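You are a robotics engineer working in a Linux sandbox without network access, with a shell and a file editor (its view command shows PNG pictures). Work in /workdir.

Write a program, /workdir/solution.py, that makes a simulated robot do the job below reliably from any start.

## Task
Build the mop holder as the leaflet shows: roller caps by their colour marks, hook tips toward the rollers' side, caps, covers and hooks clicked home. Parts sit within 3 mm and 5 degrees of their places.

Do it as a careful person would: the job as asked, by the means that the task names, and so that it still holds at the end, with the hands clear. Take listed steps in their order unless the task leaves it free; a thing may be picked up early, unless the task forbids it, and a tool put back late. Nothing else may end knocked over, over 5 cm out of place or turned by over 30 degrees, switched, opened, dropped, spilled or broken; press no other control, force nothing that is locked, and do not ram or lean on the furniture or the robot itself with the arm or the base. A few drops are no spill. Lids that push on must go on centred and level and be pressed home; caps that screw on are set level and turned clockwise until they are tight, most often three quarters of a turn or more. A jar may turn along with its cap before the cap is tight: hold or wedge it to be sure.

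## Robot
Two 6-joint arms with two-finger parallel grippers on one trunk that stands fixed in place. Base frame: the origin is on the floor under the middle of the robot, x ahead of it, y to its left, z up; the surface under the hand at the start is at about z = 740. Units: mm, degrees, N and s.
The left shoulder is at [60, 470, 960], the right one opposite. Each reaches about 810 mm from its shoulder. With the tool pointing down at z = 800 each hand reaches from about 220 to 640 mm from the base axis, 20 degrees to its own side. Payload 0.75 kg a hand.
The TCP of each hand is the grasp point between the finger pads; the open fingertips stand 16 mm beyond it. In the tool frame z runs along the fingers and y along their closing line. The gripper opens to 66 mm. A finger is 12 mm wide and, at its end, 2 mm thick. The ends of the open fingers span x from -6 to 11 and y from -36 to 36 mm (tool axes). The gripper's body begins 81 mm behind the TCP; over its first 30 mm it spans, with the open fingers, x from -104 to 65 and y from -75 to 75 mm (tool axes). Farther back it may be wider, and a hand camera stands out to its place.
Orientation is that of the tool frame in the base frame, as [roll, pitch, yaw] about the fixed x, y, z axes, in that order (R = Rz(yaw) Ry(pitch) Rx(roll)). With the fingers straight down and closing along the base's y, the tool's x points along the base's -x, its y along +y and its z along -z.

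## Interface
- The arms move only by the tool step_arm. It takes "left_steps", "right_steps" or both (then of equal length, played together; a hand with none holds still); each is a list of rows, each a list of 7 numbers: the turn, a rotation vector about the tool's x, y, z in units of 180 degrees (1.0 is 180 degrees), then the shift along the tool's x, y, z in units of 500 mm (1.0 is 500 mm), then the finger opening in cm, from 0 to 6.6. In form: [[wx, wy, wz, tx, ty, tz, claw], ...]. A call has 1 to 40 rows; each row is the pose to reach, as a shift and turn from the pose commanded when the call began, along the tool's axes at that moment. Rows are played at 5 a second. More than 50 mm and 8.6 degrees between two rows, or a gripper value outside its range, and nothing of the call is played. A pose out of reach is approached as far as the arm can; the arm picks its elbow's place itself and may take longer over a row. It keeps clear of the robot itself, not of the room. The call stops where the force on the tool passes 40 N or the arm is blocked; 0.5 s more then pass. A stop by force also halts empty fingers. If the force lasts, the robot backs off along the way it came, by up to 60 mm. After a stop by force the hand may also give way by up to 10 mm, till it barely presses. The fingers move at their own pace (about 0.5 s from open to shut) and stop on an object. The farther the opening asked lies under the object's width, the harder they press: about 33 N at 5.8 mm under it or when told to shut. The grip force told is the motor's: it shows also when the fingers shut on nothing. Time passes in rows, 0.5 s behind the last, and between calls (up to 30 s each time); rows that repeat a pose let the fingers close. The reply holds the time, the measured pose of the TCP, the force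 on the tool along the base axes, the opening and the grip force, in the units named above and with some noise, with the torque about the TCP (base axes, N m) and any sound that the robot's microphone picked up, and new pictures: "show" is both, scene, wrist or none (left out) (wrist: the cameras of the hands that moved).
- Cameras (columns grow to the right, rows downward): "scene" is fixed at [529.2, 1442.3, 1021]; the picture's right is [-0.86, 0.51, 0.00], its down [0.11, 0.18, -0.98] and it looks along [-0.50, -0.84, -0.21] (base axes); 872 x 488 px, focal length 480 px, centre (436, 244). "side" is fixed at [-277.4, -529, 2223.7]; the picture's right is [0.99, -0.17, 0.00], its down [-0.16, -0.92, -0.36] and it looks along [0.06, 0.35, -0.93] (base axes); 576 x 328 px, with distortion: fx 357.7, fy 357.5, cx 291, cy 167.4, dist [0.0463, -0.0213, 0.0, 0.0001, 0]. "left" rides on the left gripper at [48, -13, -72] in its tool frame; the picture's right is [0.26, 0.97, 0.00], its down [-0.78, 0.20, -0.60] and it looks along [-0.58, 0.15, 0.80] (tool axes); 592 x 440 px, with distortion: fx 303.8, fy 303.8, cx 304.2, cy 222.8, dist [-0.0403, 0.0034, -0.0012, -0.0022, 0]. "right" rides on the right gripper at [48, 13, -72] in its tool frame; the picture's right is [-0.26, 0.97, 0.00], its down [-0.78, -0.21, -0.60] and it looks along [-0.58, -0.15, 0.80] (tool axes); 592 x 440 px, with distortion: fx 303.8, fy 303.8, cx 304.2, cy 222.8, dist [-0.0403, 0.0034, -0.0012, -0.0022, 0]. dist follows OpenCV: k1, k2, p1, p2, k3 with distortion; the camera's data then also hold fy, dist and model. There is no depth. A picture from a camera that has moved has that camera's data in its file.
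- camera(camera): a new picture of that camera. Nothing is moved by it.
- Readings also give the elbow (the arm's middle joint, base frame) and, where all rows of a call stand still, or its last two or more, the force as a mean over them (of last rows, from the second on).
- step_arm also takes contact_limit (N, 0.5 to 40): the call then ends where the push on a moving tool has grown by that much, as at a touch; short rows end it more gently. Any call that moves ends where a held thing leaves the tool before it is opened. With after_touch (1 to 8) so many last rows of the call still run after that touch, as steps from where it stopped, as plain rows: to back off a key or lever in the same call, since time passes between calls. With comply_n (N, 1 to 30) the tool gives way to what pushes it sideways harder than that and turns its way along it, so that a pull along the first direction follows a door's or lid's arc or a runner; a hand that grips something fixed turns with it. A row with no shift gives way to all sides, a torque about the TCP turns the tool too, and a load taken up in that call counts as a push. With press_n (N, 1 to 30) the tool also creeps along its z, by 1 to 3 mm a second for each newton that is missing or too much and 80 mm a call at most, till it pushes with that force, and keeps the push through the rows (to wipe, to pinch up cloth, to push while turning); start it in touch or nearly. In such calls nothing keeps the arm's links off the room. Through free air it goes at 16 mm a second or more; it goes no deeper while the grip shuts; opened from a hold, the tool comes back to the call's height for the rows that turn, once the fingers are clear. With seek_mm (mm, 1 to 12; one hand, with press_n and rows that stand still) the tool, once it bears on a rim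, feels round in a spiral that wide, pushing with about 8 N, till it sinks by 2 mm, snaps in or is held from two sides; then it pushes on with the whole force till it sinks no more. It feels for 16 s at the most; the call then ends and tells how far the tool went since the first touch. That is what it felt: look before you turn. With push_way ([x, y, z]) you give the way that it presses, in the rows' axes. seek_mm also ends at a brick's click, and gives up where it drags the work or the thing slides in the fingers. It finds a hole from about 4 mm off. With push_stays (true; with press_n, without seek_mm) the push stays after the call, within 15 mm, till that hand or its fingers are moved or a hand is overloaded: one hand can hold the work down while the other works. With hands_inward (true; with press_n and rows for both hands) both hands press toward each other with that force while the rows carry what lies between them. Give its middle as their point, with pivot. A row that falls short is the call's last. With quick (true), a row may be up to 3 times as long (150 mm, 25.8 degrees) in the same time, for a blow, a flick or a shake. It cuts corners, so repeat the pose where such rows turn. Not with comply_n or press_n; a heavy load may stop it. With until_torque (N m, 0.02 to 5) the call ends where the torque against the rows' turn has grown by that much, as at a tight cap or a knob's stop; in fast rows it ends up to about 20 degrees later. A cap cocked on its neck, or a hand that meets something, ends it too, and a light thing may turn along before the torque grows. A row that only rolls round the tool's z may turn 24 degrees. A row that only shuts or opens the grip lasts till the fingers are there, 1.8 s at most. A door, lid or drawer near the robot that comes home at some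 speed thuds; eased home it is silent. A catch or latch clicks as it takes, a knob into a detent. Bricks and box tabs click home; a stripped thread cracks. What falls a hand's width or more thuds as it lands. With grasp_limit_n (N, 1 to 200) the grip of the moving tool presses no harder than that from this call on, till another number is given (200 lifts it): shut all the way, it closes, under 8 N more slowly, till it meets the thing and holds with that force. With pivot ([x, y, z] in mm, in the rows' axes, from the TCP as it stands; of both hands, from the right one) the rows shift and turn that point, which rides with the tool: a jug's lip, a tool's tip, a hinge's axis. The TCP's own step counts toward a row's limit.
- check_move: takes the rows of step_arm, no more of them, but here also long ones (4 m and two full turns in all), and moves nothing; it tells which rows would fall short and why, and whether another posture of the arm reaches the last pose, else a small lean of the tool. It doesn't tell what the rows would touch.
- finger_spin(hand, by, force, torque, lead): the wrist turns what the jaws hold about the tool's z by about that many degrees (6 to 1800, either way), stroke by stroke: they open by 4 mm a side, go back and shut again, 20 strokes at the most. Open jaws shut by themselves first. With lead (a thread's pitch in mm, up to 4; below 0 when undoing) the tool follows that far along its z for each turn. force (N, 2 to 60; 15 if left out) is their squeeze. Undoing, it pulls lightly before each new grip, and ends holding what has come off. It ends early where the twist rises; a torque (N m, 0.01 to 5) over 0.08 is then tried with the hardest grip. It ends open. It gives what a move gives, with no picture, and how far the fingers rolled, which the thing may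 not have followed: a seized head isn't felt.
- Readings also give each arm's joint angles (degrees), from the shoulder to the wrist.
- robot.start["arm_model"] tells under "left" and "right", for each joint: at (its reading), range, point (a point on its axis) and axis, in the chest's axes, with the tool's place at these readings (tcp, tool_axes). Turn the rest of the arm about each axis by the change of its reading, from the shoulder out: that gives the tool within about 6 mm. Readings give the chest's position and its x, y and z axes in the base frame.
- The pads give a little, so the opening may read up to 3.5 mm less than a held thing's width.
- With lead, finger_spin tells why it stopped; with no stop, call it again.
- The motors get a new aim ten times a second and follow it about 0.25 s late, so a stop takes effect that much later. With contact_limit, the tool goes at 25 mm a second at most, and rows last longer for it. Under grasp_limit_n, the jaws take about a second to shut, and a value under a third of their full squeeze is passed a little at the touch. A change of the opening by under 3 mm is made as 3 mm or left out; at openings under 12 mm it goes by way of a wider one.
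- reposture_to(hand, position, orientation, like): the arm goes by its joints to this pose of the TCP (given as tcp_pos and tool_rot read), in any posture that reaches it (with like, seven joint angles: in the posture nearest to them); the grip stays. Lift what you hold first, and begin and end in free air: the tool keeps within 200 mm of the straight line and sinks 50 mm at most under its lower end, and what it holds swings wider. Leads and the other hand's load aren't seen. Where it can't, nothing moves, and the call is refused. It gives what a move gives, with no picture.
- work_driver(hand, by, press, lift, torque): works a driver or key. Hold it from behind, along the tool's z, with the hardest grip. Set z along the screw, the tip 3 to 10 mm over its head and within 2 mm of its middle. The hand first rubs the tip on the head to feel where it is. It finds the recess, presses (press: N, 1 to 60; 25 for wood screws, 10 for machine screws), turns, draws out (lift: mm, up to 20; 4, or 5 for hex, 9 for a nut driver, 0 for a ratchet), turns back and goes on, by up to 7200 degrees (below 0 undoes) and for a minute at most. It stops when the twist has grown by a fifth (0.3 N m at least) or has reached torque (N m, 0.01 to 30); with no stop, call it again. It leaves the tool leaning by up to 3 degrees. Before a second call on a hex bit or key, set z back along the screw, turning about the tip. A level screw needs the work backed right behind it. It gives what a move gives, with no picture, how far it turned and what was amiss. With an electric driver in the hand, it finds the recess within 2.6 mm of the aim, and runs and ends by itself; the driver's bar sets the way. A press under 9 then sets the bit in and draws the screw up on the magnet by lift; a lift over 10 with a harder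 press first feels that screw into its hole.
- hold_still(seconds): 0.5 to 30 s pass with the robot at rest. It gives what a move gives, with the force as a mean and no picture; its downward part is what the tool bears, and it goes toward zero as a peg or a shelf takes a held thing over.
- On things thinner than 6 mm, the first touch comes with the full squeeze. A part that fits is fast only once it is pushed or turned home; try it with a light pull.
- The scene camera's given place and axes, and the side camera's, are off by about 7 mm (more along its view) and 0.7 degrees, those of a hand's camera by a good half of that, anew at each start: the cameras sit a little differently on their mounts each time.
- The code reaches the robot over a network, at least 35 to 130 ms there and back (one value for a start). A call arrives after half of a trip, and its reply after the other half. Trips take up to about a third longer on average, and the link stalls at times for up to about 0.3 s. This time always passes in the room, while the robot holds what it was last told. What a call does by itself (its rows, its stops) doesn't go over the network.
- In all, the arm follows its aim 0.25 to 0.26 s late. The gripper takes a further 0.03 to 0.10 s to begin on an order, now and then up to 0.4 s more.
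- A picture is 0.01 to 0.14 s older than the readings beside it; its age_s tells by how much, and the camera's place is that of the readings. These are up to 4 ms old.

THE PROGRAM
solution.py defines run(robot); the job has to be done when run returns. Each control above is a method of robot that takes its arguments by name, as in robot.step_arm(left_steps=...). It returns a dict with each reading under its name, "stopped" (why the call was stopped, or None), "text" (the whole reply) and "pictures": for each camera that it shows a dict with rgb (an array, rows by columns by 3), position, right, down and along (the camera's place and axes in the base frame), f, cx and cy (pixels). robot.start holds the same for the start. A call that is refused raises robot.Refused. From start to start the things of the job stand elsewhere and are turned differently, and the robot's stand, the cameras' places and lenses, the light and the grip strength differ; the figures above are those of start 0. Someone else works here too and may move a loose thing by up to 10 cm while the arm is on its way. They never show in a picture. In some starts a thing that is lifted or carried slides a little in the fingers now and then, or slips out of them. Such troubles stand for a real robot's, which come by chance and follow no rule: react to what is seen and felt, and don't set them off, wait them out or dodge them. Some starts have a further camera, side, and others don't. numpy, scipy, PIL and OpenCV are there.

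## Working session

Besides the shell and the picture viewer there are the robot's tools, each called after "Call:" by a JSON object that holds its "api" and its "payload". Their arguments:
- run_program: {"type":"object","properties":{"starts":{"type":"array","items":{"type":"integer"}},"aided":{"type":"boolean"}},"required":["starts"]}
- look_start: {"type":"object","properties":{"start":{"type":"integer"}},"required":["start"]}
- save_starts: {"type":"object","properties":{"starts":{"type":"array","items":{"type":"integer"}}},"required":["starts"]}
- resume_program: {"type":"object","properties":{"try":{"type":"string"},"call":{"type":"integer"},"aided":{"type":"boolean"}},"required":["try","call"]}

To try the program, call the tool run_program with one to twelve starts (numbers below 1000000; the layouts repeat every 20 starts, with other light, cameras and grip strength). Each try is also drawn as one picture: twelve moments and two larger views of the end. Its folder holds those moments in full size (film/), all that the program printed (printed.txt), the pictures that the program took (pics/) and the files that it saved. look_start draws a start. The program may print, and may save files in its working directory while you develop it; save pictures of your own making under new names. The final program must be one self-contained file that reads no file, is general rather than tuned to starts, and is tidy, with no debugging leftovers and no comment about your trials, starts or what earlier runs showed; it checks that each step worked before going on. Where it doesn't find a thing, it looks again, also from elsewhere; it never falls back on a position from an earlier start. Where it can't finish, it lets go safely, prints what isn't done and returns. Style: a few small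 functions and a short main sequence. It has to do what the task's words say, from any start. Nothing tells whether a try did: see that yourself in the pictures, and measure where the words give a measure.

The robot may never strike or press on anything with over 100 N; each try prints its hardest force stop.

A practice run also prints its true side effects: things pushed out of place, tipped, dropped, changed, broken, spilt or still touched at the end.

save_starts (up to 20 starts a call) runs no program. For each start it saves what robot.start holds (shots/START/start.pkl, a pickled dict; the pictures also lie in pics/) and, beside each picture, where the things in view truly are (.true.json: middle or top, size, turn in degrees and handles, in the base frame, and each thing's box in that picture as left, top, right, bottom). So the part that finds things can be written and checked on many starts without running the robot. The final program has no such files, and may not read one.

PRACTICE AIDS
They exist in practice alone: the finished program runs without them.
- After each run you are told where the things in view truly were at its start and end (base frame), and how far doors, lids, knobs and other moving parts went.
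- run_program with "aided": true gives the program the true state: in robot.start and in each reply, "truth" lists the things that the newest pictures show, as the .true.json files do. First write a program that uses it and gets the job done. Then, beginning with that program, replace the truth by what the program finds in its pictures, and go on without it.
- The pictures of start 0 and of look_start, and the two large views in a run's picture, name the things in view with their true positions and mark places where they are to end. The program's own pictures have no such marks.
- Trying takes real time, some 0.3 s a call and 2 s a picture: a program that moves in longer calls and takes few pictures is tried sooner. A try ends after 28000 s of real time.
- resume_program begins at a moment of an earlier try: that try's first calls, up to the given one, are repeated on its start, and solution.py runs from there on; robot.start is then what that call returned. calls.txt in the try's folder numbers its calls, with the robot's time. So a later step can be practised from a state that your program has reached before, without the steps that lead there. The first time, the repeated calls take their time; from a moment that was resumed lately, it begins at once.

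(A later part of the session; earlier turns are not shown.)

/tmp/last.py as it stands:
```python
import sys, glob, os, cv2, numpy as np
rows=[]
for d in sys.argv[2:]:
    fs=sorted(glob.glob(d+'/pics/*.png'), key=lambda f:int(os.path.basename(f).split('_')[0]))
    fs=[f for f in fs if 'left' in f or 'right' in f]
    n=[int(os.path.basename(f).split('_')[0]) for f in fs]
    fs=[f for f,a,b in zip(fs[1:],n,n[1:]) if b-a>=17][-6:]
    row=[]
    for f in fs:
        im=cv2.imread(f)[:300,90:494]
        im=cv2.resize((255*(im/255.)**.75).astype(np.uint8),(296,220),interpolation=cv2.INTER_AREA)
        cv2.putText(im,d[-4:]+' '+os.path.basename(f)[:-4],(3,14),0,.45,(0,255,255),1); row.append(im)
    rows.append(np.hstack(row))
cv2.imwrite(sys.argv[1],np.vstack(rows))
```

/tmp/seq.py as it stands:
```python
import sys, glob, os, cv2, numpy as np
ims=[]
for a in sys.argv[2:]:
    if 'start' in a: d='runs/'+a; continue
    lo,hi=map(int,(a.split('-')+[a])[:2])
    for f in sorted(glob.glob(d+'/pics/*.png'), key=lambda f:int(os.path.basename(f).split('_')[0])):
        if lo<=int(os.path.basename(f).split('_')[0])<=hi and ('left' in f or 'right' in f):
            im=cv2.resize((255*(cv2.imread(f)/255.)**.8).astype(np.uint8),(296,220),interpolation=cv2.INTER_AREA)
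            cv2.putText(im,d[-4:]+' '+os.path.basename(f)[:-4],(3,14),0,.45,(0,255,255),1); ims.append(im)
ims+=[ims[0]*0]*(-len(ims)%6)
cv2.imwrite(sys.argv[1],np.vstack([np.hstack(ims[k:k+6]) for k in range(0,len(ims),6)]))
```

Call:
{"api": "run_program", "payload": {"starts": [2204,2205,2206,2207,2208,2209,2210,2211,2220,2232,2237,2239]}}

```text
start 2204: the program ran to its end; ended at 1239 s after 986 calls; force stops 0; side effects: none; picture: runs/054_start2204/film.png
truly, at the start (base frame, mm): mop holder plate middle [553.0, -15.0, 763.0], turned 89.0 degrees; rubber roller middle [362.0, 371.0, 756.0], turned 172.0 degrees; rubber roller middle [380.0, 322.0, 756.0], turned 95.0 degrees; rubber roller middle [385.0, 272.0, 756.0], turned 95.0 degrees; rubber roller middle [436.0, 377.0, 756.0], turned 95.0 degrees; rubber roller middle [452.0, 328.0, 756.0], turned 57.0 degrees; rubber roller middle [445.0, 278.0, 756.0], turned 95.0 degrees; spirit level middle [376.0, -481.0, 747.0], turned -19.0 degrees; red roller cap middle [575.0, 390.0, 752.0], turned 95.0 degrees; red roller cap middle [515.0, 384.0, 752.0], turned 95.0 degrees; blue roller cap middle [626.0, 325.0, 752.0], turned -54.0 degrees; blue roller cap middle [524.0, 285.0, 752.0], turned 95.0 degrees; green roller cap middle [580.0, 340.0, 752.0], turned 95.0 degrees; green roller cap middle [542.0, 334.0, 752.0], turned 162.0 degrees; cloth hook middle [396.0, -335.0, 766.0], turned -84.0 degrees; cloth hook middle [396.0, -415.0, 766.0], turned -100.0 degrees
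truly, at the end (base frame, mm): mop holder plate middle [433.0, -22.0, 763.0], turned 90.0 degrees; rubber roller middle [421.0, 118.0, 764.0], turned 142.0 degrees; rubber roller middle [421.0, 68.0, 764.0], turned 35.0 degrees; rubber roller middle [421.0, 3.0, 764.0], turned 20.0 degrees; rubber roller middle [421.0, -47.0, 764.0], turned -55.0 degrees; rubber roller middle [421.0, -162.0, 764.0], turned -17.0 degrees; rubber roller middle [422.0, -112.0, 764.0], turned 53.0 degrees; spirit level middle [410.0, 35.0, 759.0], turned -90.0 degrees; red roller cap middle [421.0, -162.0, 784.0], turned 7.0 degrees; red roller cap middle [421.0, -112.0, 784.0], turned 19.0 degrees; blue roller cap middle [421.0, 3.0, 784.0], turned -129.0 degrees; blue roller cap middle [421.0, -47.0, 784.0], turned -25.0 degrees; green roller cap middle [421.0, 118.0, 784.0], turned 65.0 degrees; green roller cap middle [421.0, 68.0, 784.0], turned 132.0 degrees; cloth hook middle [460.0, -195.0, 774.0], turned 90.0 degrees; cloth hook middle [460.0, -80.0, 774.0], turned 89.0 degrees

start 2205: the program ran to its end; ended at 1307 s after 1056 calls; force stops 0; side effects: none; picture: runs/054_start2205/film.png
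truly, at the start (base frame, mm): mop holder plate middle [500.0, -80.0, 763.0], turned -89.0 degrees; rubber roller middle [340.0, 325.0, 756.0], turned 90.0 degrees; rubber roller middle [340.0, 275.0, 756.0], turned 90.0 degrees; rubber roller middle [296.0, 103.0, 752.0], turned 53.0 degrees; rubber roller middle [400.0, 325.0, 756.0], turned 90.0 degrees; rubber roller middle [400.0, 275.0, 756.0], turned 90.0 degrees; rubber roller middle [400.0, 225.0, 756.0], turned 90.0 degrees; spirit level middle [541.0, -456.0, 751.0], turned -28.0 degrees; red roller cap middle [530.0, 336.0, 752.0], turned 68.0 degrees; red roller cap middle [480.0, 325.0, 752.0], turned 90.0 degrees; blue roller cap middle [540.0, 225.0, 752.0], turned 90.0 degrees; blue roller cap middle [492.0, 173.0, 748.0], turned -108.0 degrees; green roller cap middle [586.0, 246.0, 752.0], turned -21.0 degrees; green roller cap middle [448.0, 288.0, 752.0], turned 11.0 degrees; cloth hook middle [341.0, -378.0, 755.0], turned 1.0 degrees; cloth hook middle [371.0, -491.0, 755.0], turned -28.0 degrees
truly, at the end (base frame, mm): mop holder plate middle [383.0, -80.0, 763.0], turned -89.0 degrees; rubber roller middle [397.0, -170.0, 764.0], turned 46.0 degrees; rubber roller middle [397.0, -220.0, 764.0], turned 31.0 degrees; rubber roller middle [394.0, 10.0, 764.0], turned 54.0 degrees; rubber roller middle [396.0, -105.0, 764.0], turned -59.0 degrees; rubber roller middle [393.0, 60.0, 764.0], turned 76.0 degrees; rubber roller middle [395.0, -55.0, 764.0], turned 122.0 degrees; spirit level middle [409.0, -138.0, 759.0], turned 91.0 degrees; red roller cap middle [394.0, 10.0, 784.0], turned 69.0 degrees; red roller cap middle [393.0, 60.0, 784.0], turned 61.0 degrees; blue roller cap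 middle [396.0, -105.0, 784.0], turned 45.0 degrees; blue roller cap middle [395.0, -55.0, 784.0], turned -91.0 degrees; green roller cap middle [397.0, -220.0, 784.0], turned -111.0 degrees; green roller cap middle [397.0, -170.0, 784.0], turned -33.0 degrees; cloth hook middle [357.0, -138.0, 774.0], turned -90.0 degrees; cloth hook middle [356.0, -23.0, 774.0], turned -90.0 degrees

start 2206: the program ran to its end; ended at 1149 s after 881 calls; force stops 0; side effects: none; picture: runs/054_start2206/film.png
truly, at the start (base frame, mm): mop holder plate middle [441.0, 31.0, 763.0], turned 91.0 degrees; rubber roller middle [307.0, 440.0, 756.0], turned 84.0 degrees; rubber roller middle [302.0, 390.0, 756.0], turned 84.0 degrees; rubber roller middle [297.0, 340.0, 756.0], turned 84.0 degrees; rubber roller middle [366.0, 434.0, 756.0], turned 84.0 degrees; rubber roller middle [362.0, 384.0, 756.0], turned 84.0 degrees; rubber roller middle [357.0, 335.0, 756.0], turned 84.0 degrees; spirit level middle [482.0, -291.0, 751.0], turned 18.0 degrees; red roller cap middle [463.0, 428.0, 752.0], turned -18.0 degrees; red roller cap middle [410.0, 422.0, 752.0], turned -91.0 degrees; blue roller cap middle [496.0, 321.0, 752.0], turned 84.0 degrees; blue roller cap middle [436.0, 327.0, 752.0], turned 84.0 degrees; green roller cap middle [543.0, 372.0, 752.0], turned -76.0 degrees; green roller cap middle [441.0, 377.0, 752.0], turned 84.0 degrees; cloth hook middle [311.0, -261.0, 755.0], turned 178.0 degrees; cloth hook middle [304.0, -342.0, 755.0], turned 167.0 degrees
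truly, at the end (base frame, mm): mop holder plate middle [373.0, 32.0, 763.0], turned 87.0 degrees; rubber roller middle [365.0, 123.0, 764.0], turned 22.0 degrees; rubber roller middle [362.0, 58.0, 764.0], turned 51.0 degrees; rubber roller middle [368.0, 173.0, 764.0], turned 93.0 degrees; rubber roller middle [360.0, 8.0, 764.0], turned 96.0 degrees; rubber roller middle [356.0, -58.0, 764.0], turned 140.0 degrees; rubber roller middle [354.0, -107.0, 764.0], turned 156.0 degrees; spirit level middle [352.0, 90.0, 759.0], turned 87.0 degrees; red roller cap middle [354.0, -107.0, 784.0], turned 22.0 degrees; red roller cap middle [356.0, -57.0, 784.0], turned -50.0 degrees; blue roller cap middle [360.0, 8.0, 784.0], turned 37.0 degrees; blue roller cap middle [362.0, 58.0, 784.0], turned 111.0 degrees; green roller cap middle [365.0, 123.0, 784.0], turned -110.0 degrees; green roller cap middle [368.0, 173.0, 784.0], turned 52.0 degrees; cloth hook middle [408.0, 203.0, 774.0], turned 86.0 degrees; cloth hook middle [402.0, 88.0, 774.0], turned 87.0 degrees

start 2207: the program ran to its end; ended at 1185 s after 930 calls; force stops 0; side effects: none; picture: runs/054_start2207/film.png
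truly, at the start (base frame, mm): mop holder plate middle [573.0, 14.0, 763.0], turned -105.0 degrees; rubber roller middle [375.0, 429.0, 756.0], turned 90.0 degrees; rubber roller middle [375.0, 379.0, 756.0], turned 90.0 degrees; rubber roller middle [366.0, 276.0, 752.0], turned 57.0 degrees; rubber roller middle [435.0, 429.0, 756.0], turned 90.0 degrees; rubber roller middle [435.0, 379.0, 756.0], turned 90.0 degrees; rubber roller middle [441.0, 337.0, 756.0], turned 176.0 degrees; spirit level middle [600.0, -275.0, 751.0], turned 15.0 degrees; red roller cap middle [568.0, 450.0, 752.0], turned 179.0 degrees; red roller cap middle [515.0, 429.0, 752.0], turned 90.0 degrees; blue roller cap middle [610.0, 329.0, 752.0], turned 118.0 degrees; blue roller cap middle [499.0, 339.0, 752.0], turned -100.0 degrees; green roller cap middle [617.0, 385.0, 752.0], turned 97.0 degrees; green roller cap middle [515.0, 379.0, 752.0], turned 90.0 degrees; cloth hook middle [415.0, -321.0, 755.0], turned 141.0 degrees; cloth hook middle [378.0, -392.0, 755.0], turned -174.0 degrees
truly, at the end (base frame, mm): mop holder plate middle [415.0, 38.0, 763.0], turned -89.0 degrees; rubber roller middle [428.0, -102.0, 764.0], turned 31.0 degrees; rubber roller middle [425.0, 178.0, 764.0], turned 62.0 degrees; rubber roller middle [428.0, -52.0, 764.0], turned -91.0 degrees; rubber roller middle [427.0, 13.0, 764.0], turned -14.0 degrees; rubber roller middle [426.0, 128.0, 764.0], turned 59.0 degrees; rubber roller middle [427.0, 63.0, 764.0], turned 147.0 degrees; spirit level middle [439.0, -19.0, 759.0], turned 92.0 degrees; red roller cap middle [426.0, 128.0, 784.0], turned 43.0 degrees; red roller cap middle [425.0, 178.0, 784.0], turned 45.0 degrees; blue roller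 cap middle [426.0, 63.0, 784.0], turned 93.0 degrees; blue roller cap middle [427.0, 13.0, 784.0], turned -130.0 degrees; green roller cap middle [427.0, -52.0, 784.0], turned 19.0 degrees; green roller cap middle [428.0, -102.0, 784.0], turned 30.0 degrees; cloth hook middle [386.0, 210.0, 774.0], turned -89.0 degrees; cloth hook middle [389.0, -135.0, 774.0], turned -90.0 degrees

start 2208: the program ran to its end; ended at 1225 s after 920 calls; force stops 0; side effects: none; picture: runs/054_start2208/film.png
truly, at the start (base frame, mm): mop holder plate middle [458.0, 36.0, 763.0], turned -118.0 degrees; rubber roller middle [312.0, 436.0, 756.0], turned -16.0 degrees; rubber roller middle [324.0, 384.0, 756.0], turned 89.0 degrees; rubber roller middle [350.0, 319.0, 756.0], turned -116.0 degrees; rubber roller middle [384.0, 434.0, 756.0], turned 89.0 degrees; rubber roller middle [420.0, 384.0, 756.0], turned 173.0 degrees; rubber roller middle [404.0, 330.0, 756.0], turned -40.0 degrees; spirit level middle [462.0, -433.0, 747.0], turned 148.0 degrees; red roller cap middle [565.0, 424.0, 752.0], turned 1.0 degrees; red roller cap middle [464.0, 433.0, 752.0], turned 89.0 degrees; blue roller cap middle [523.0, 332.0, 752.0], turned 89.0 degrees; blue roller cap middle [484.0, 311.0, 752.0], turned -93.0 degrees; green roller cap middle [524.0, 382.0, 752.0], turned 89.0 degrees; green roller cap middle [464.0, 383.0, 752.0], turned 89.0 degrees; cloth hook middle [348.0, -257.0, 755.0], turned 11.0 degrees; cloth hook middle [345.0, -400.0, 755.0], turned 35.0 degrees
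truly, at the end (base frame, mm): mop holder plate middle [377.0, 28.0, 763.0], turned -87.0 degrees; rubber roller middle [393.0, -61.0, 764.0], turned 169.0 degrees; rubber roller middle [396.0, -111.0, 764.0], turned 31.0 degrees; rubber roller middle [390.0, 4.0, 764.0], turned -71.0 degrees; rubber roller middle [383.0, 169.0, 764.0], turned 30.0 degrees; rubber roller middle [389.0, 54.0, 764.0], turned 144.0 degrees; rubber roller middle [363.0, 130.0, 764.0], turned -96.0 degrees; spirit level middle [404.0, -28.0, 759.0], turned 93.0 degrees; red roller cap middle [383.0, 169.0, 784.0], turned -42.0 degrees; red roller cap middle [386.0, 119.0, 784.0], turned 46.0 degrees; blue roller cap middle [388.0, 54.0, 784.0], turned 62.0 degrees; blue roller cap middle [391.0, 4.0, 784.0], turned -61.0 degrees; green roller cap middle [393.0, -61.0, 784.0], turned -14.0 degrees; green roller cap middle [396.0, -111.0, 784.0], turned 32.0 degrees; cloth hook middle [358.0, -145.0, 774.0], turned -89.0 degrees; cloth hook middle [353.0, -30.0, 774.0], turned -88.0 degrees

start 2209: the program ran to its end; ended at 1348 s after 1033 calls; force stops 0; side effects: none; picture: runs/054_start2209/film.png
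truly, at the start (base frame, mm): mop holder plate middle [533.0, -81.0, 763.0], turned -97.0 degrees; rubber roller middle [325.0, 337.0, 756.0], turned 91.0 degrees; rubber roller middle [326.0, 287.0, 756.0], turned 91.0 degrees; rubber roller middle [326.0, 237.0, 756.0], turned 91.0 degrees; rubber roller middle [394.0, 331.0, 756.0], turned -169.0 degrees; rubber roller middle [388.0, 270.0, 756.0], turned -18.0 degrees; rubber roller middle [361.0, 174.0, 752.0], turned -14.0 degrees; spirit level middle [529.0, -464.0, 751.0], turned 63.0 degrees; red roller cap middle [525.0, 339.0, 752.0], turned 91.0 degrees; red roller cap middle [465.0, 338.0, 752.0], turned 91.0 degrees; blue roller cap middle [569.0, 255.0, 752.0], turned 135.0 degrees; blue roller cap middle [494.0, 185.0, 748.0], turned 54.0 degrees; green roller cap middle [526.0, 289.0, 752.0], turned 91.0 degrees; green roller cap middle [466.0, 288.0, 752.0], turned 91.0 degrees; cloth hook middle [369.0, -389.0, 755.0], turned 39.0 degrees; cloth hook middle [352.0, -535.0, 751.0], turned -168.0 degrees
truly, at the end (base frame, mm): mop holder plate middle [375.0, -63.0, 763.0], turned -89.0 degrees; rubber roller middle [389.0, -153.0, 764.0], turned 77.0 degrees; rubber roller middle [389.0, -203.0, 764.0], turned 31.0 degrees; rubber roller middle [388.0, -88.0, 764.0], turned -59.0 degrees; rubber roller middle [385.0, 78.0, 764.0], turned 162.0 degrees; rubber roller middle [385.0, 27.0, 764.0], turned -32.0 degrees; rubber roller middle [387.0, -38.0, 764.0], turned 18.0 degrees; spirit level middle [400.0, -120.0, 759.0], turned 91.0 degrees; red roller cap middle [386.0, 27.0, 784.0], turned 61.0 degrees; red roller cap middle [385.0, 77.0, 784.0], turned 61.0 degrees; blue roller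 cap middle [387.0, -38.0, 784.0], turned 91.0 degrees; blue roller cap middle [387.0, -88.0, 784.0], turned 70.0 degrees; green roller cap middle [388.0, -153.0, 784.0], turned 31.0 degrees; green roller cap middle [389.0, -203.0, 784.0], turned -58.0 degrees; cloth hook middle [346.0, 109.0, 774.0], turned -89.0 degrees; cloth hook middle [351.0, -236.0, 774.0], turned -92.0 degrees

start 2210: the program ran to its end; ended at 1348 s after 1018 calls; force stops 0; side effects: none; picture: runs/054_start2210/film.png
truly, at the start (base frame, mm): mop holder plate middle [550.0, -15.0, 763.0], turned 78.0 degrees; rubber roller middle [409.0, 386.0, 756.0], turned 91.0 degrees; rubber roller middle [410.0, 336.0, 756.0], turned 91.0 degrees; rubber roller middle [410.0, 286.0, 756.0], turned 91.0 degrees; rubber roller middle [469.0, 387.0, 756.0], turned 91.0 degrees; rubber roller middle [470.0, 337.0, 756.0], turned 91.0 degrees; rubber roller middle [470.0, 287.0, 756.0], turned 91.0 degrees; spirit level middle [382.0, -369.0, 751.0], turned 142.0 degrees; red roller cap middle [593.0, 392.0, 752.0], turned -112.0 degrees; red roller cap middle [528.0, 408.0, 752.0], turned 72.0 degrees; blue roller cap middle [632.0, 277.0, 752.0], turned -40.0 degrees; blue roller cap middle [573.0, 288.0, 752.0], turned -14.0 degrees; green roller cap middle [610.0, 339.0, 752.0], turned 91.0 degrees; green roller cap middle [531.0, 329.0, 752.0], turned 137.0 degrees; cloth hook middle [446.0, -320.0, 755.0], turned -56.0 degrees; cloth hook middle [373.0, -428.0, 755.0], turned 107.0 degrees
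truly, at the end (base frame, mm): mop holder plate middle [440.0, -15.0, 763.0], turned 89.0 degrees; rubber roller middle [429.0, 75.0, 764.0], turned 30.0 degrees; rubber roller middle [429.0, 126.0, 764.0], turned 61.0 degrees; rubber roller middle [429.0, 10.0, 764.0], turned 136.0 degrees; rubber roller middle [428.0, -40.0, 764.0], turned 136.0 degrees; rubber roller middle [427.0, -155.0, 764.0], turned 31.0 degrees; rubber roller middle [427.0, -104.0, 764.0], turned 46.0 degrees; spirit level middle [417.0, 43.0, 759.0], turned 89.0 degrees; red roller cap middle [427.0, -154.0, 784.0], turned -156.0 degrees; red roller cap middle [427.0, -104.0, 784.0], turned -93.0 degrees; blue roller cap middle [428.0, -39.0, 784.0], turned -55.0 degrees; blue roller cap middle [429.0, 11.0, 784.0], turned -45.0 degrees; green roller cap middle [430.0, 126.0, 784.0], turned 62.0 degrees; green roller cap middle [429.0, 76.0, 784.0], turned 107.0 degrees; cloth hook middle [467.0, -72.0, 774.0], turned 89.0 degrees; cloth hook middle [469.0, 158.0, 774.0], turned 89.0 degrees

start 2211: the program ran to its end; ended at 1177 s after 937 calls; force stops 0; side effects: none; picture: runs/054_start2211/film.png
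truly, at the start (base frame, mm): mop holder plate middle [435.0, -35.0, 763.0], turned -84.0 degrees; rubber roller middle [302.0, 397.0, 756.0], turned -26.0 degrees; rubber roller middle [313.0, 335.0, 756.0], turned 92.0 degrees; rubber roller middle [344.0, 273.0, 756.0], turned 117.0 degrees; rubber roller middle [404.0, 388.0, 756.0], turned -24.0 degrees; rubber roller middle [373.0, 337.0, 756.0], turned 92.0 degrees; rubber roller middle [405.0, 284.0, 756.0], turned -175.0 degrees; spirit level middle [384.0, -309.0, 751.0], turned -20.0 degrees; red roller cap middle [512.0, 391.0, 752.0], turned 92.0 degrees; red roller cap middle [452.0, 389.0, 752.0], turned 92.0 degrees; blue roller cap middle [497.0, 243.0, 748.0], turned -38.0 degrees; blue roller cap middle [455.0, 289.0, 752.0], turned 92.0 degrees; green roller cap middle [513.0, 341.0, 752.0], turned 92.0 degrees; green roller cap middle [453.0, 339.0, 752.0], turned 92.0 degrees; cloth hook middle [296.0, -335.0, 766.0], turned -84.0 degrees; cloth hook middle [296.0, -415.0, 766.0], turned -100.0 degrees
truly, at the end (base frame, mm): mop holder plate middle [373.0, -6.0, 763.0], turned -92.0 degrees; rubber roller middle [379.0, -147.0, 764.0], turned 48.0 degrees; rubber roller middle [382.0, -96.0, 764.0], turned 29.0 degrees; rubber roller middle [386.0, 18.0, 764.0], turned 160.0 degrees; rubber roller middle [389.0, 83.0, 764.0], turned -76.0 degrees; rubber roller middle [384.0, -32.0, 764.0], turned 150.0 degrees; rubber roller middle [391.0, 134.0, 764.0], turned 169.0 degrees; spirit level middle [395.0, -64.0, 759.0], turned 87.0 degrees; red roller cap middle [389.0, 84.0, 784.0], turned 44.0 degrees; red roller cap middle [391.0, 133.0, 784.0], turned 60.0 degrees; blue roller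 cap middle [384.0, -31.0, 784.0], turned 170.0 degrees; blue roller cap middle [386.0, 19.0, 784.0], turned 76.0 degrees; green roller cap middle [381.0, -96.0, 784.0], turned 105.0 degrees; green roller cap middle [379.0, -146.0, 784.0], turned 15.0 degrees; cloth hook middle [353.0, 168.0, 774.0], turned -92.0 degrees; cloth hook middle [349.0, 53.0, 774.0], turned -94.0 degrees

start 2220: the program ran to its end; ended at 1275 s after 967 calls; force stops 0; side effects: none; picture: runs/054_start2220/film.png
truly, at the start (base frame, mm): mop holder plate middle [427.0, -80.0, 763.0], turned -94.0 degrees; rubber roller middle [290.0, 325.0, 756.0], turned 90.0 degrees; rubber roller middle [290.0, 275.0, 756.0], turned 90.0 degrees; rubber roller middle [290.0, 225.0, 756.0], turned 90.0 degrees; rubber roller middle [365.0, 343.0, 756.0], turned 143.0 degrees; rubber roller middle [335.0, 276.0, 756.0], turned 8.0 degrees; rubber roller middle [350.0, 225.0, 756.0], turned 90.0 degrees; spirit level middle [444.0, -529.0, 747.0], turned 176.0 degrees; red roller cap middle [490.0, 325.0, 752.0], turned 90.0 degrees; red roller cap middle [430.0, 325.0, 752.0], turned 90.0 degrees; blue roller cap middle [495.0, 176.0, 748.0], turned 105.0 degrees; blue roller cap middle [400.0, 213.0, 752.0], turned -95.0 degrees; green roller cap middle [524.0, 270.0, 752.0], turned -152.0 degrees; green roller cap middle [430.0, 275.0, 752.0], turned 90.0 degrees; cloth hook middle [310.0, -377.0, 755.0], turned -173.0 degrees; cloth hook middle [297.0, -437.0, 755.0], turned -122.0 degrees
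truly, at the end (base frame, mm): mop holder plate middle [370.0, -73.0, 763.0], turned -89.0 degrees; rubber roller middle [383.0, -213.0, 764.0], turned 29.0 degrees; rubber roller middle [383.0, -163.0, 764.0], turned 61.0 degrees; rubber roller middle [379.0, 67.0, 764.0], turned 91.0 degrees; rubber roller middle [382.0, -48.0, 764.0], turned 9.0 degrees; rubber roller middle [382.0, -98.0, 764.0], turned -141.0 degrees; rubber roller middle [380.0, 17.0, 764.0], turned 76.0 degrees; spirit level middle [395.0, -130.0, 759.0], turned -89.0 degrees; red roller cap middle [380.0, 67.0, 784.0], turned 61.0 degrees; red roller cap middle [380.0, 17.0, 784.0], turned 92.0 degrees; blue roller cap middle [381.0, -48.0, 784.0], turned 136.0 degrees; blue roller cap middle [382.0, -98.0, 784.0], turned 131.0 degrees; green roller cap middle [384.0, -213.0, 784.0], turned 165.0 degrees; green roller cap middle [383.0, -163.0, 784.0], turned 46.0 degrees; cloth hook middle [345.0, -246.0, 774.0], turned -91.0 degrees; cloth hook middle [341.0, 99.0, 774.0], turned -89.0 degrees

start 2232: the program ran to its end; ended at 1173 s after 895 calls; force stops 0; side effects: none; picture: runs/054_start2232/film.png
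truly, at the start (base frame, mm): mop holder plate middle [474.0, 8.0, 763.0], turned -99.0 degrees; rubber roller middle [270.0, 449.0, 756.0], turned -175.0 degrees; rubber roller middle [287.0, 388.0, 756.0], turned 91.0 degrees; rubber roller middle [310.0, 324.0, 756.0], turned -36.0 degrees; rubber roller middle [347.0, 438.0, 756.0], turned 91.0 degrees; rubber roller middle [347.0, 388.0, 756.0], turned 91.0 degrees; rubber roller middle [381.0, 334.0, 756.0], turned 155.0 degrees; spirit level middle [351.0, -431.0, 747.0], turned -129.0 degrees; red roller cap middle [487.0, 440.0, 752.0], turned 91.0 degrees; red roller cap middle [444.0, 413.0, 752.0], turned -41.0 degrees; blue roller cap middle [529.0, 336.0, 752.0], turned 163.0 degrees; blue roller cap middle [448.0, 333.0, 752.0], turned 151.0 degrees; green roller cap middle [526.0, 383.0, 752.0], turned 23.0 degrees; green roller cap middle [396.0, 387.0, 752.0], turned 117.0 degrees; cloth hook middle [308.0, -261.0, 755.0], turned -5.0 degrees; cloth hook middle [301.0, -349.0, 755.0], turned -172.0 degrees
truly, at the end (base frame, mm): mop holder plate middle [374.0, 37.0, 763.0], turned -90.0 degrees; rubber roller middle [386.0, -103.0, 764.0], turned -130.0 degrees; rubber roller middle [386.0, 12.0, 764.0], turned -91.0 degrees; rubber roller middle [386.0, -52.0, 764.0], turned 160.0 degrees; rubber roller middle [386.0, 127.0, 764.0], turned 45.0 degrees; rubber roller middle [386.0, 177.0, 764.0], turned 60.0 degrees; rubber roller middle [386.0, 63.0, 764.0], turned 140.0 degrees; spirit level middle [398.0, -21.0, 759.0], turned 90.0 degrees; red roller cap middle [386.0, 177.0, 784.0], turned 45.0 degrees; red roller cap middle [386.0, 127.0, 784.0], turned -75.0 degrees; blue roller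 cap middle [386.0, 62.0, 784.0], turned 133.0 degrees; blue roller cap middle [386.0, 12.0, 784.0], turned 79.0 degrees; green roller cap middle [386.0, -103.0, 784.0], turned -67.0 degrees; green roller cap middle [386.0, -53.0, 784.0], turned -2.0 degrees; cloth hook middle [347.0, -20.0, 774.0], turned -91.0 degrees; cloth hook middle [347.0, -135.0, 774.0], turned -91.0 degrees

start 2237: the program ran to its end; ended at 1477 s after 1195 calls; force stops 0; side effects: none; picture: runs/054_start2237/film.png
truly, at the start (base frame, mm): mop holder plate middle [595.0, -73.0, 763.0], turned -90.0 degrees; rubber roller middle [392.0, 332.0, 756.0], turned 89.0 degrees; rubber roller middle [391.0, 282.0, 756.0], turned 89.0 degrees; rubber roller middle [391.0, 232.0, 756.0], turned 89.0 degrees; rubber roller middle [452.0, 331.0, 756.0], turned 89.0 degrees; rubber roller middle [451.0, 281.0, 756.0], turned 89.0 degrees; rubber roller middle [451.0, 231.0, 756.0], turned 89.0 degrees; spirit level middle [605.0, -425.0, 751.0], turned -78.0 degrees; red roller cap middle [633.0, 304.0, 752.0], turned 180.0 degrees; red roller cap middle [499.0, 321.0, 752.0], turned -70.0 degrees; blue roller cap middle [629.0, 251.0, 752.0], turned 0.0 degrees; blue roller cap middle [508.0, 177.0, 748.0], turned -124.0 degrees; green roller cap middle [591.0, 280.0, 752.0], turned 89.0 degrees; green roller cap middle [531.0, 280.0, 752.0], turned 89.0 degrees; cloth hook middle [396.0, -385.0, 766.0], turned -84.0 degrees; cloth hook middle [396.0, -465.0, 766.0], turned -100.0 degrees
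truly, at the end (base frame, mm): mop holder plate middle [425.0, -69.0, 763.0], turned -89.0 degrees; rubber roller middle [439.0, -158.0, 764.0], turned 46.0 degrees; rubber roller middle [438.0, -93.0, 764.0], turned 76.0 degrees; rubber roller middle [437.0, -43.0, 764.0], turned -43.0 degrees; rubber roller middle [435.0, 21.0, 764.0], turned 120.0 degrees; rubber roller middle [434.0, 72.0, 764.0], turned 77.0 degrees; spirit level middle [451.0, -125.0, 759.0], turned -89.0 degrees; red roller cap middle [435.0, 22.0, 784.0], turned 150.0 degrees; red roller cap middle [434.0, 72.0, 784.0], turned -99.0 degrees; blue roller cap middle [437.0, -43.0, 784.0], turned -57.0 degrees; blue roller cap middle [438.0, -93.0, 784.0], turned -107.0 degrees; green roller cap middle [439.0, -158.0, 784.0], turned 31.0 degrees; green roller cap middle [441.0, -208.0, 784.0], turned 1.0 degrees; cloth hook middle [397.0, -12.0, 774.0], turned -90.0 degrees; cloth hook middle [394.0, 103.0, 774.0], turned -89.0 degrees; cloth hook middle [400.0, -127.0, 774.0], turned -90.0 degrees

start 2239: the program ran to its end; ended at 1269 s after 1002 calls; force stops 0; side effects: none; picture: runs/054_start2239/film.png
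truly, at the start (base frame, mm): mop holder plate middle [507.0, -28.0, 763.0], turned -87.0 degrees; rubber roller middle [290.0, 375.0, 756.0], turned 90.0 degrees; rubber roller middle [290.0, 325.0, 756.0], turned 90.0 degrees; rubber roller middle [290.0, 275.0, 756.0], turned 90.0 degrees; rubber roller middle [350.0, 375.0, 756.0], turned 90.0 degrees; rubber roller middle [350.0, 325.0, 756.0], turned 90.0 degrees; rubber roller middle [327.0, 224.0, 752.0], turned -85.0 degrees; spirit level middle [345.0, -444.0, 751.0], turned 159.0 degrees; red roller cap middle [514.0, 365.0, 752.0], turned -136.0 degrees; red roller cap middle [440.0, 396.0, 752.0], turned -25.0 degrees; blue roller cap middle [521.0, 259.0, 752.0], turned 93.0 degrees; blue roller cap middle [430.0, 275.0, 752.0], turned 90.0 degrees; green roller cap middle [531.0, 312.0, 752.0], turned -157.0 degrees; green roller cap middle [403.0, 331.0, 752.0], turned 21.0 degrees; cloth hook middle [286.0, -303.0, 755.0], turned 19.0 degrees; cloth hook middle [296.0, -415.0, 766.0], turned -100.0 degrees
truly, at the end (base frame, mm): mop holder plate middle [368.0, -17.0, 763.0], turned -90.0 degrees; rubber roller middle [380.0, -107.0, 764.0], turned 15.0 degrees; rubber roller middle [380.0, -157.0, 764.0], turned 46.0 degrees; rubber roller middle [380.0, 73.0, 764.0], turned 75.0 degrees; rubber roller middle [380.0, -42.0, 764.0], turned 165.0 degrees; rubber roller middle [380.0, 123.0, 764.0], turned 75.0 degrees; rubber roller middle [380.0, 8.0, 764.0], turned -40.0 degrees; spirit level middle [392.0, -75.0, 759.0], turned -90.0 degrees; red roller cap middle [380.0, 123.0, 784.0], turned -165.0 degrees; red roller cap middle [380.0, 73.0, 784.0], turned 5.0 degrees; blue roller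 cap middle [380.0, -42.0, 784.0], turned 109.0 degrees; blue roller cap middle [380.0, 8.0, 784.0], turned 58.0 degrees; green roller cap middle [380.0, -107.0, 784.0], turned -38.0 degrees; cloth hook middle [341.0, -189.0, 774.0], turned -91.0 degrees; cloth hook middle [342.0, 156.0, 774.0], turned -90.0 degrees; cloth hook middle [341.0, -74.0, 774.0], turned -91.0 degrees
```

```bash
cd /workdir; for d in runs/054*; do echo $d $(wc -c < $d/printed.txt) $(grep -c reposture $d/calls.txt); done; python3 /tmp/last.py v/a.png runs/054_start220{4,5,6,7,8,9} && python3 /tmp/last.py v/b.png runs/054_start22{10,11,20,32,37,39}
```

```text
runs/054_start2204 0 2
runs/054_start2205 0 2
runs/054_start2206 0 2
runs/054_start2207 0 2
runs/054_start2208 0 2
runs/054_start2209 0 2
runs/054_start2210 0 2
runs/054_start2211 0 2
runs/054_start2220 0 2
runs/054_start2232 0 2
runs/054_start2237 0 2
runs/054_start2239 0 3
```

View /workdir/v/a.png

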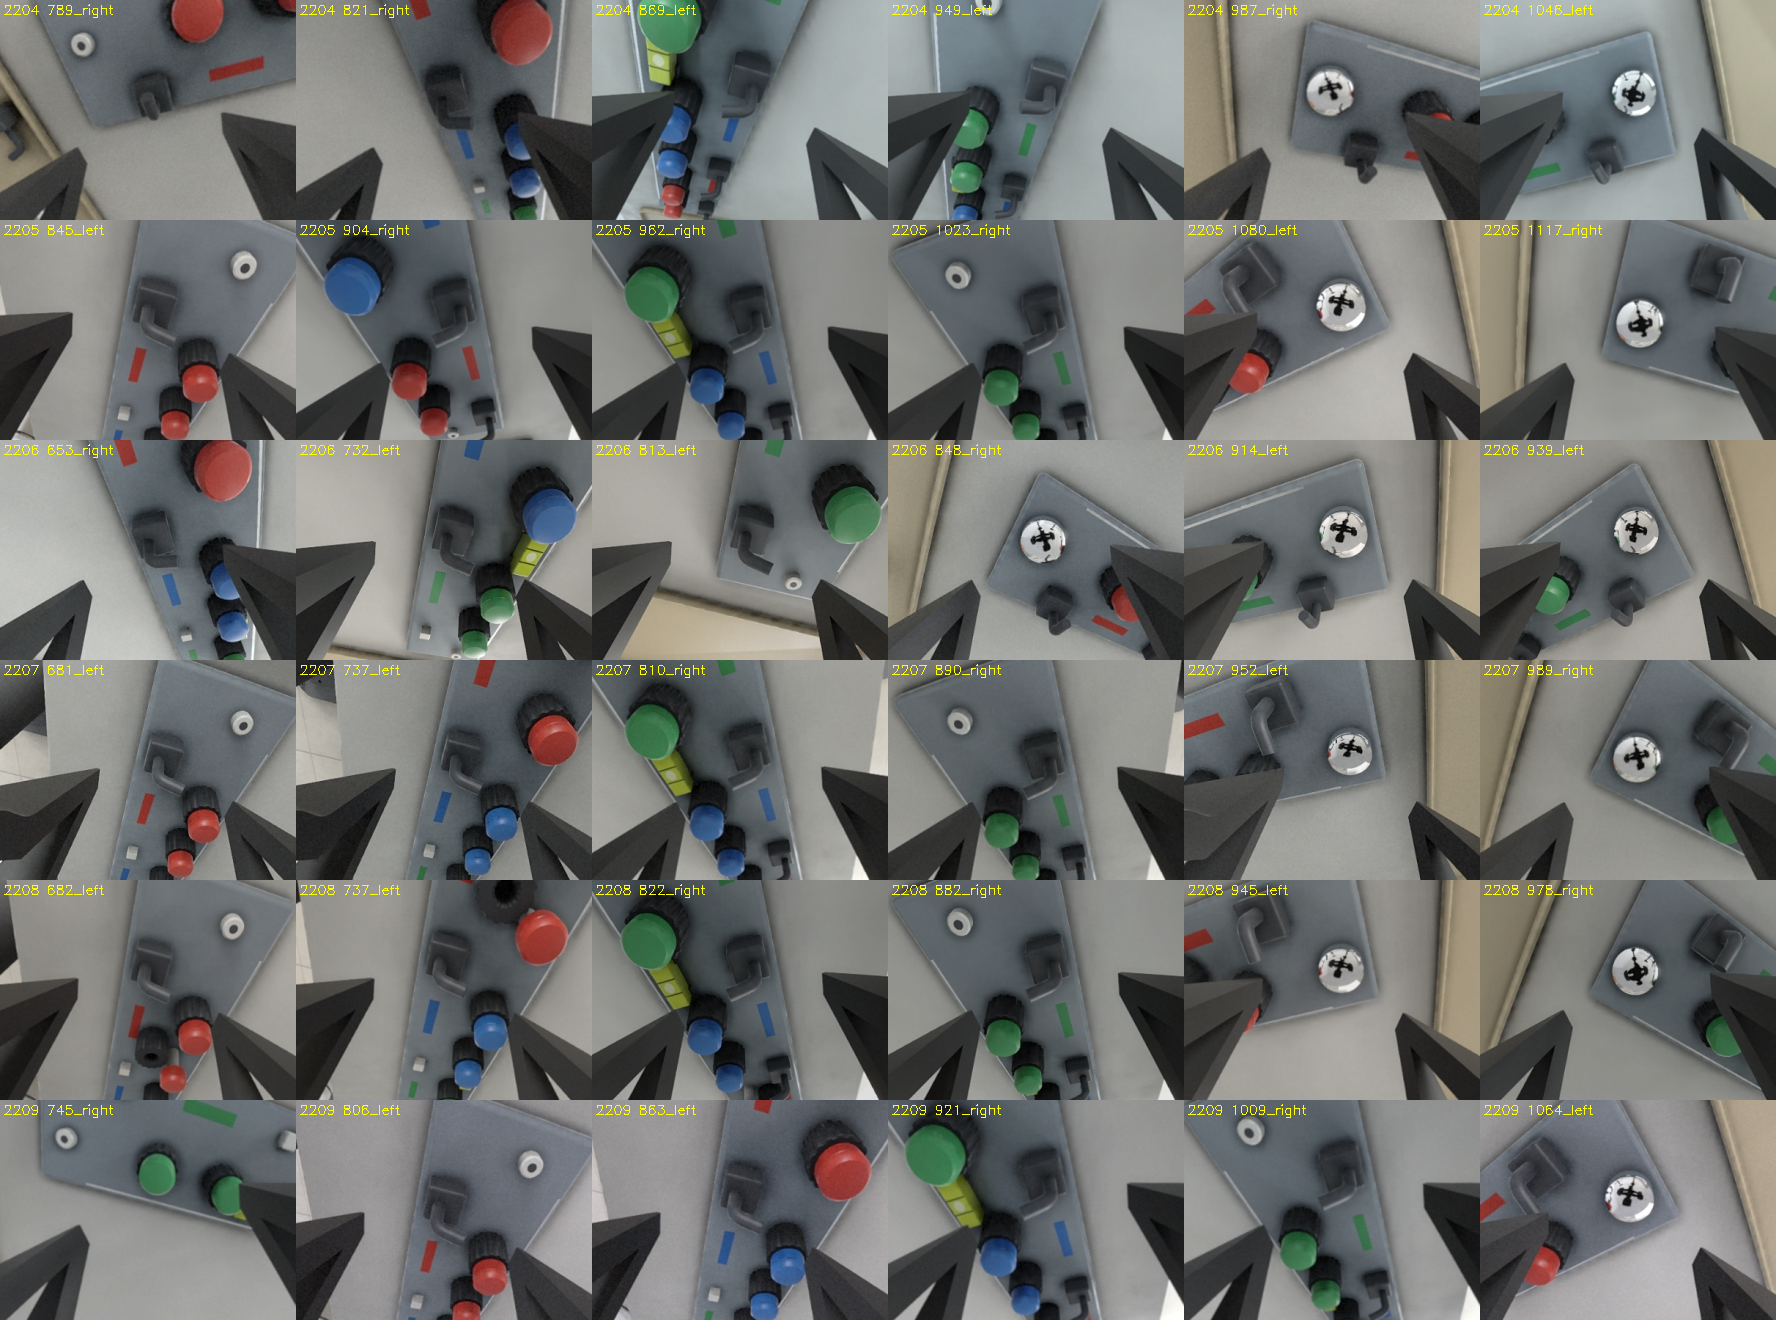

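View /workdir/v/b.png

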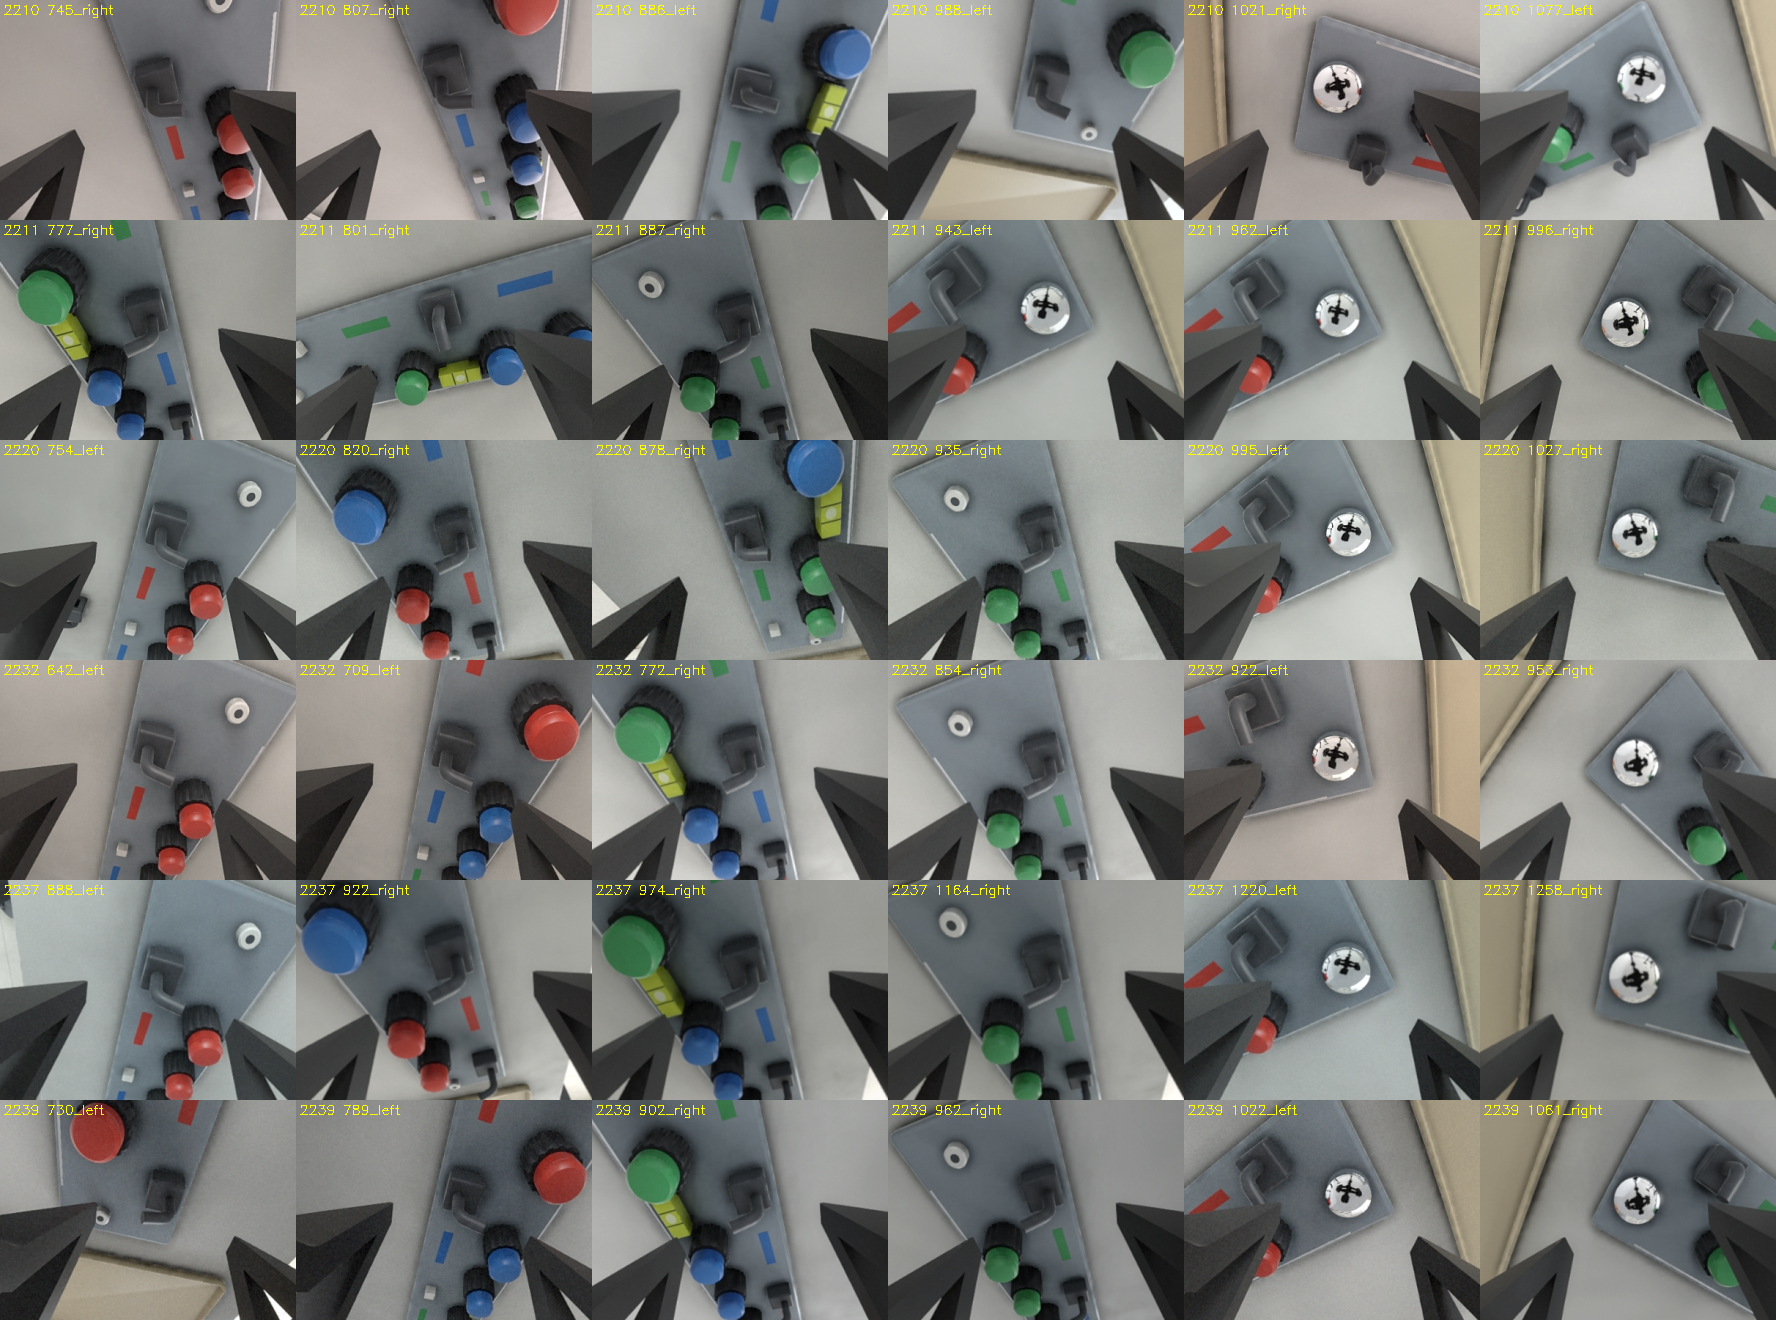

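```bash
cd /workdir && python3 /tmp/seq.py v/a.png 054_start2208 205-320 054_start2209 1065-1200
```

```text
(no output)
```

View /workdir/v/a.png

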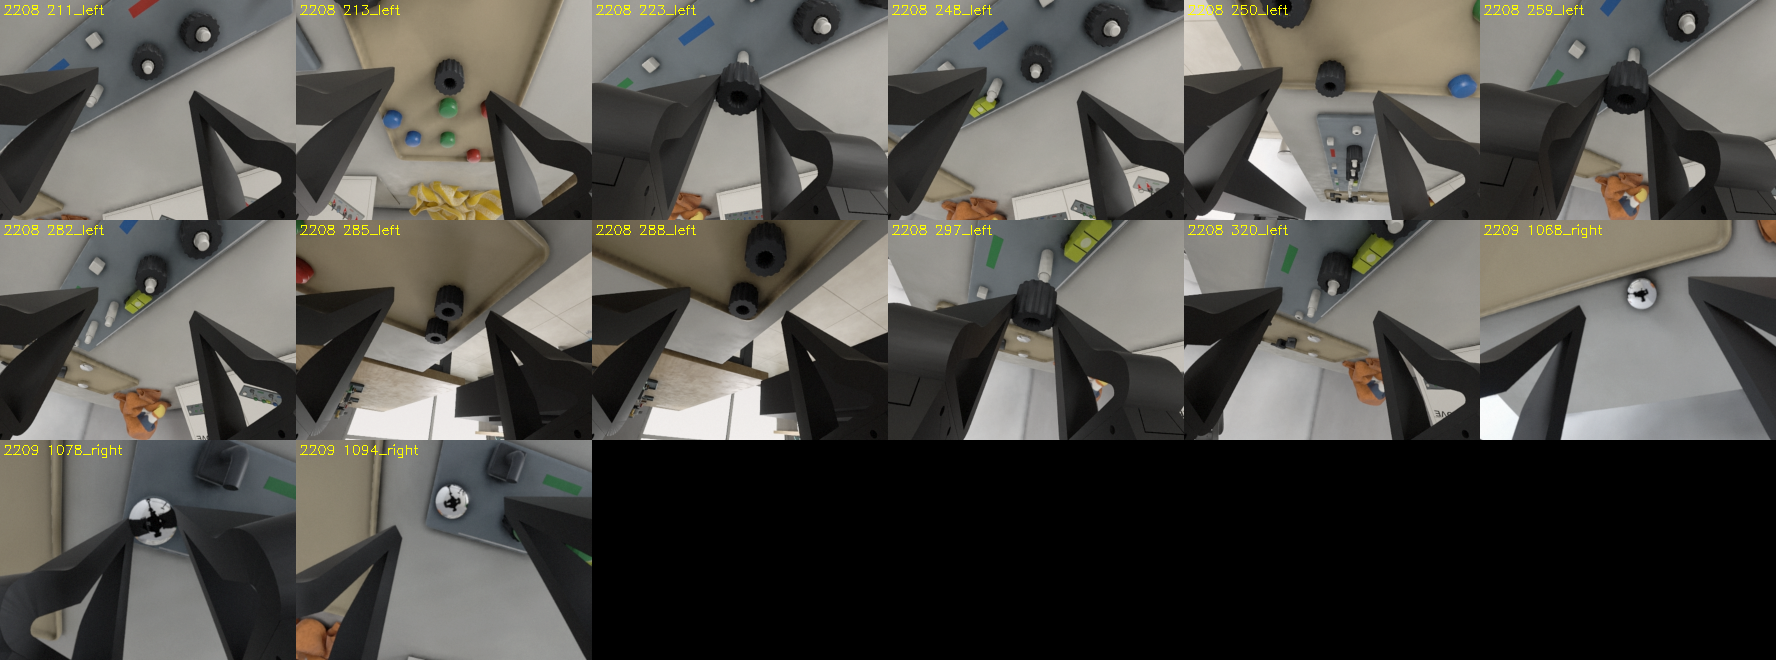

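```bash
cd /workdir && python3 /tmp/seq.py v/a.png 054_start2208 321-470; python3 /tmp/seq.py v/b.png 054_start2208 95-211
```

```text
(no output)
```

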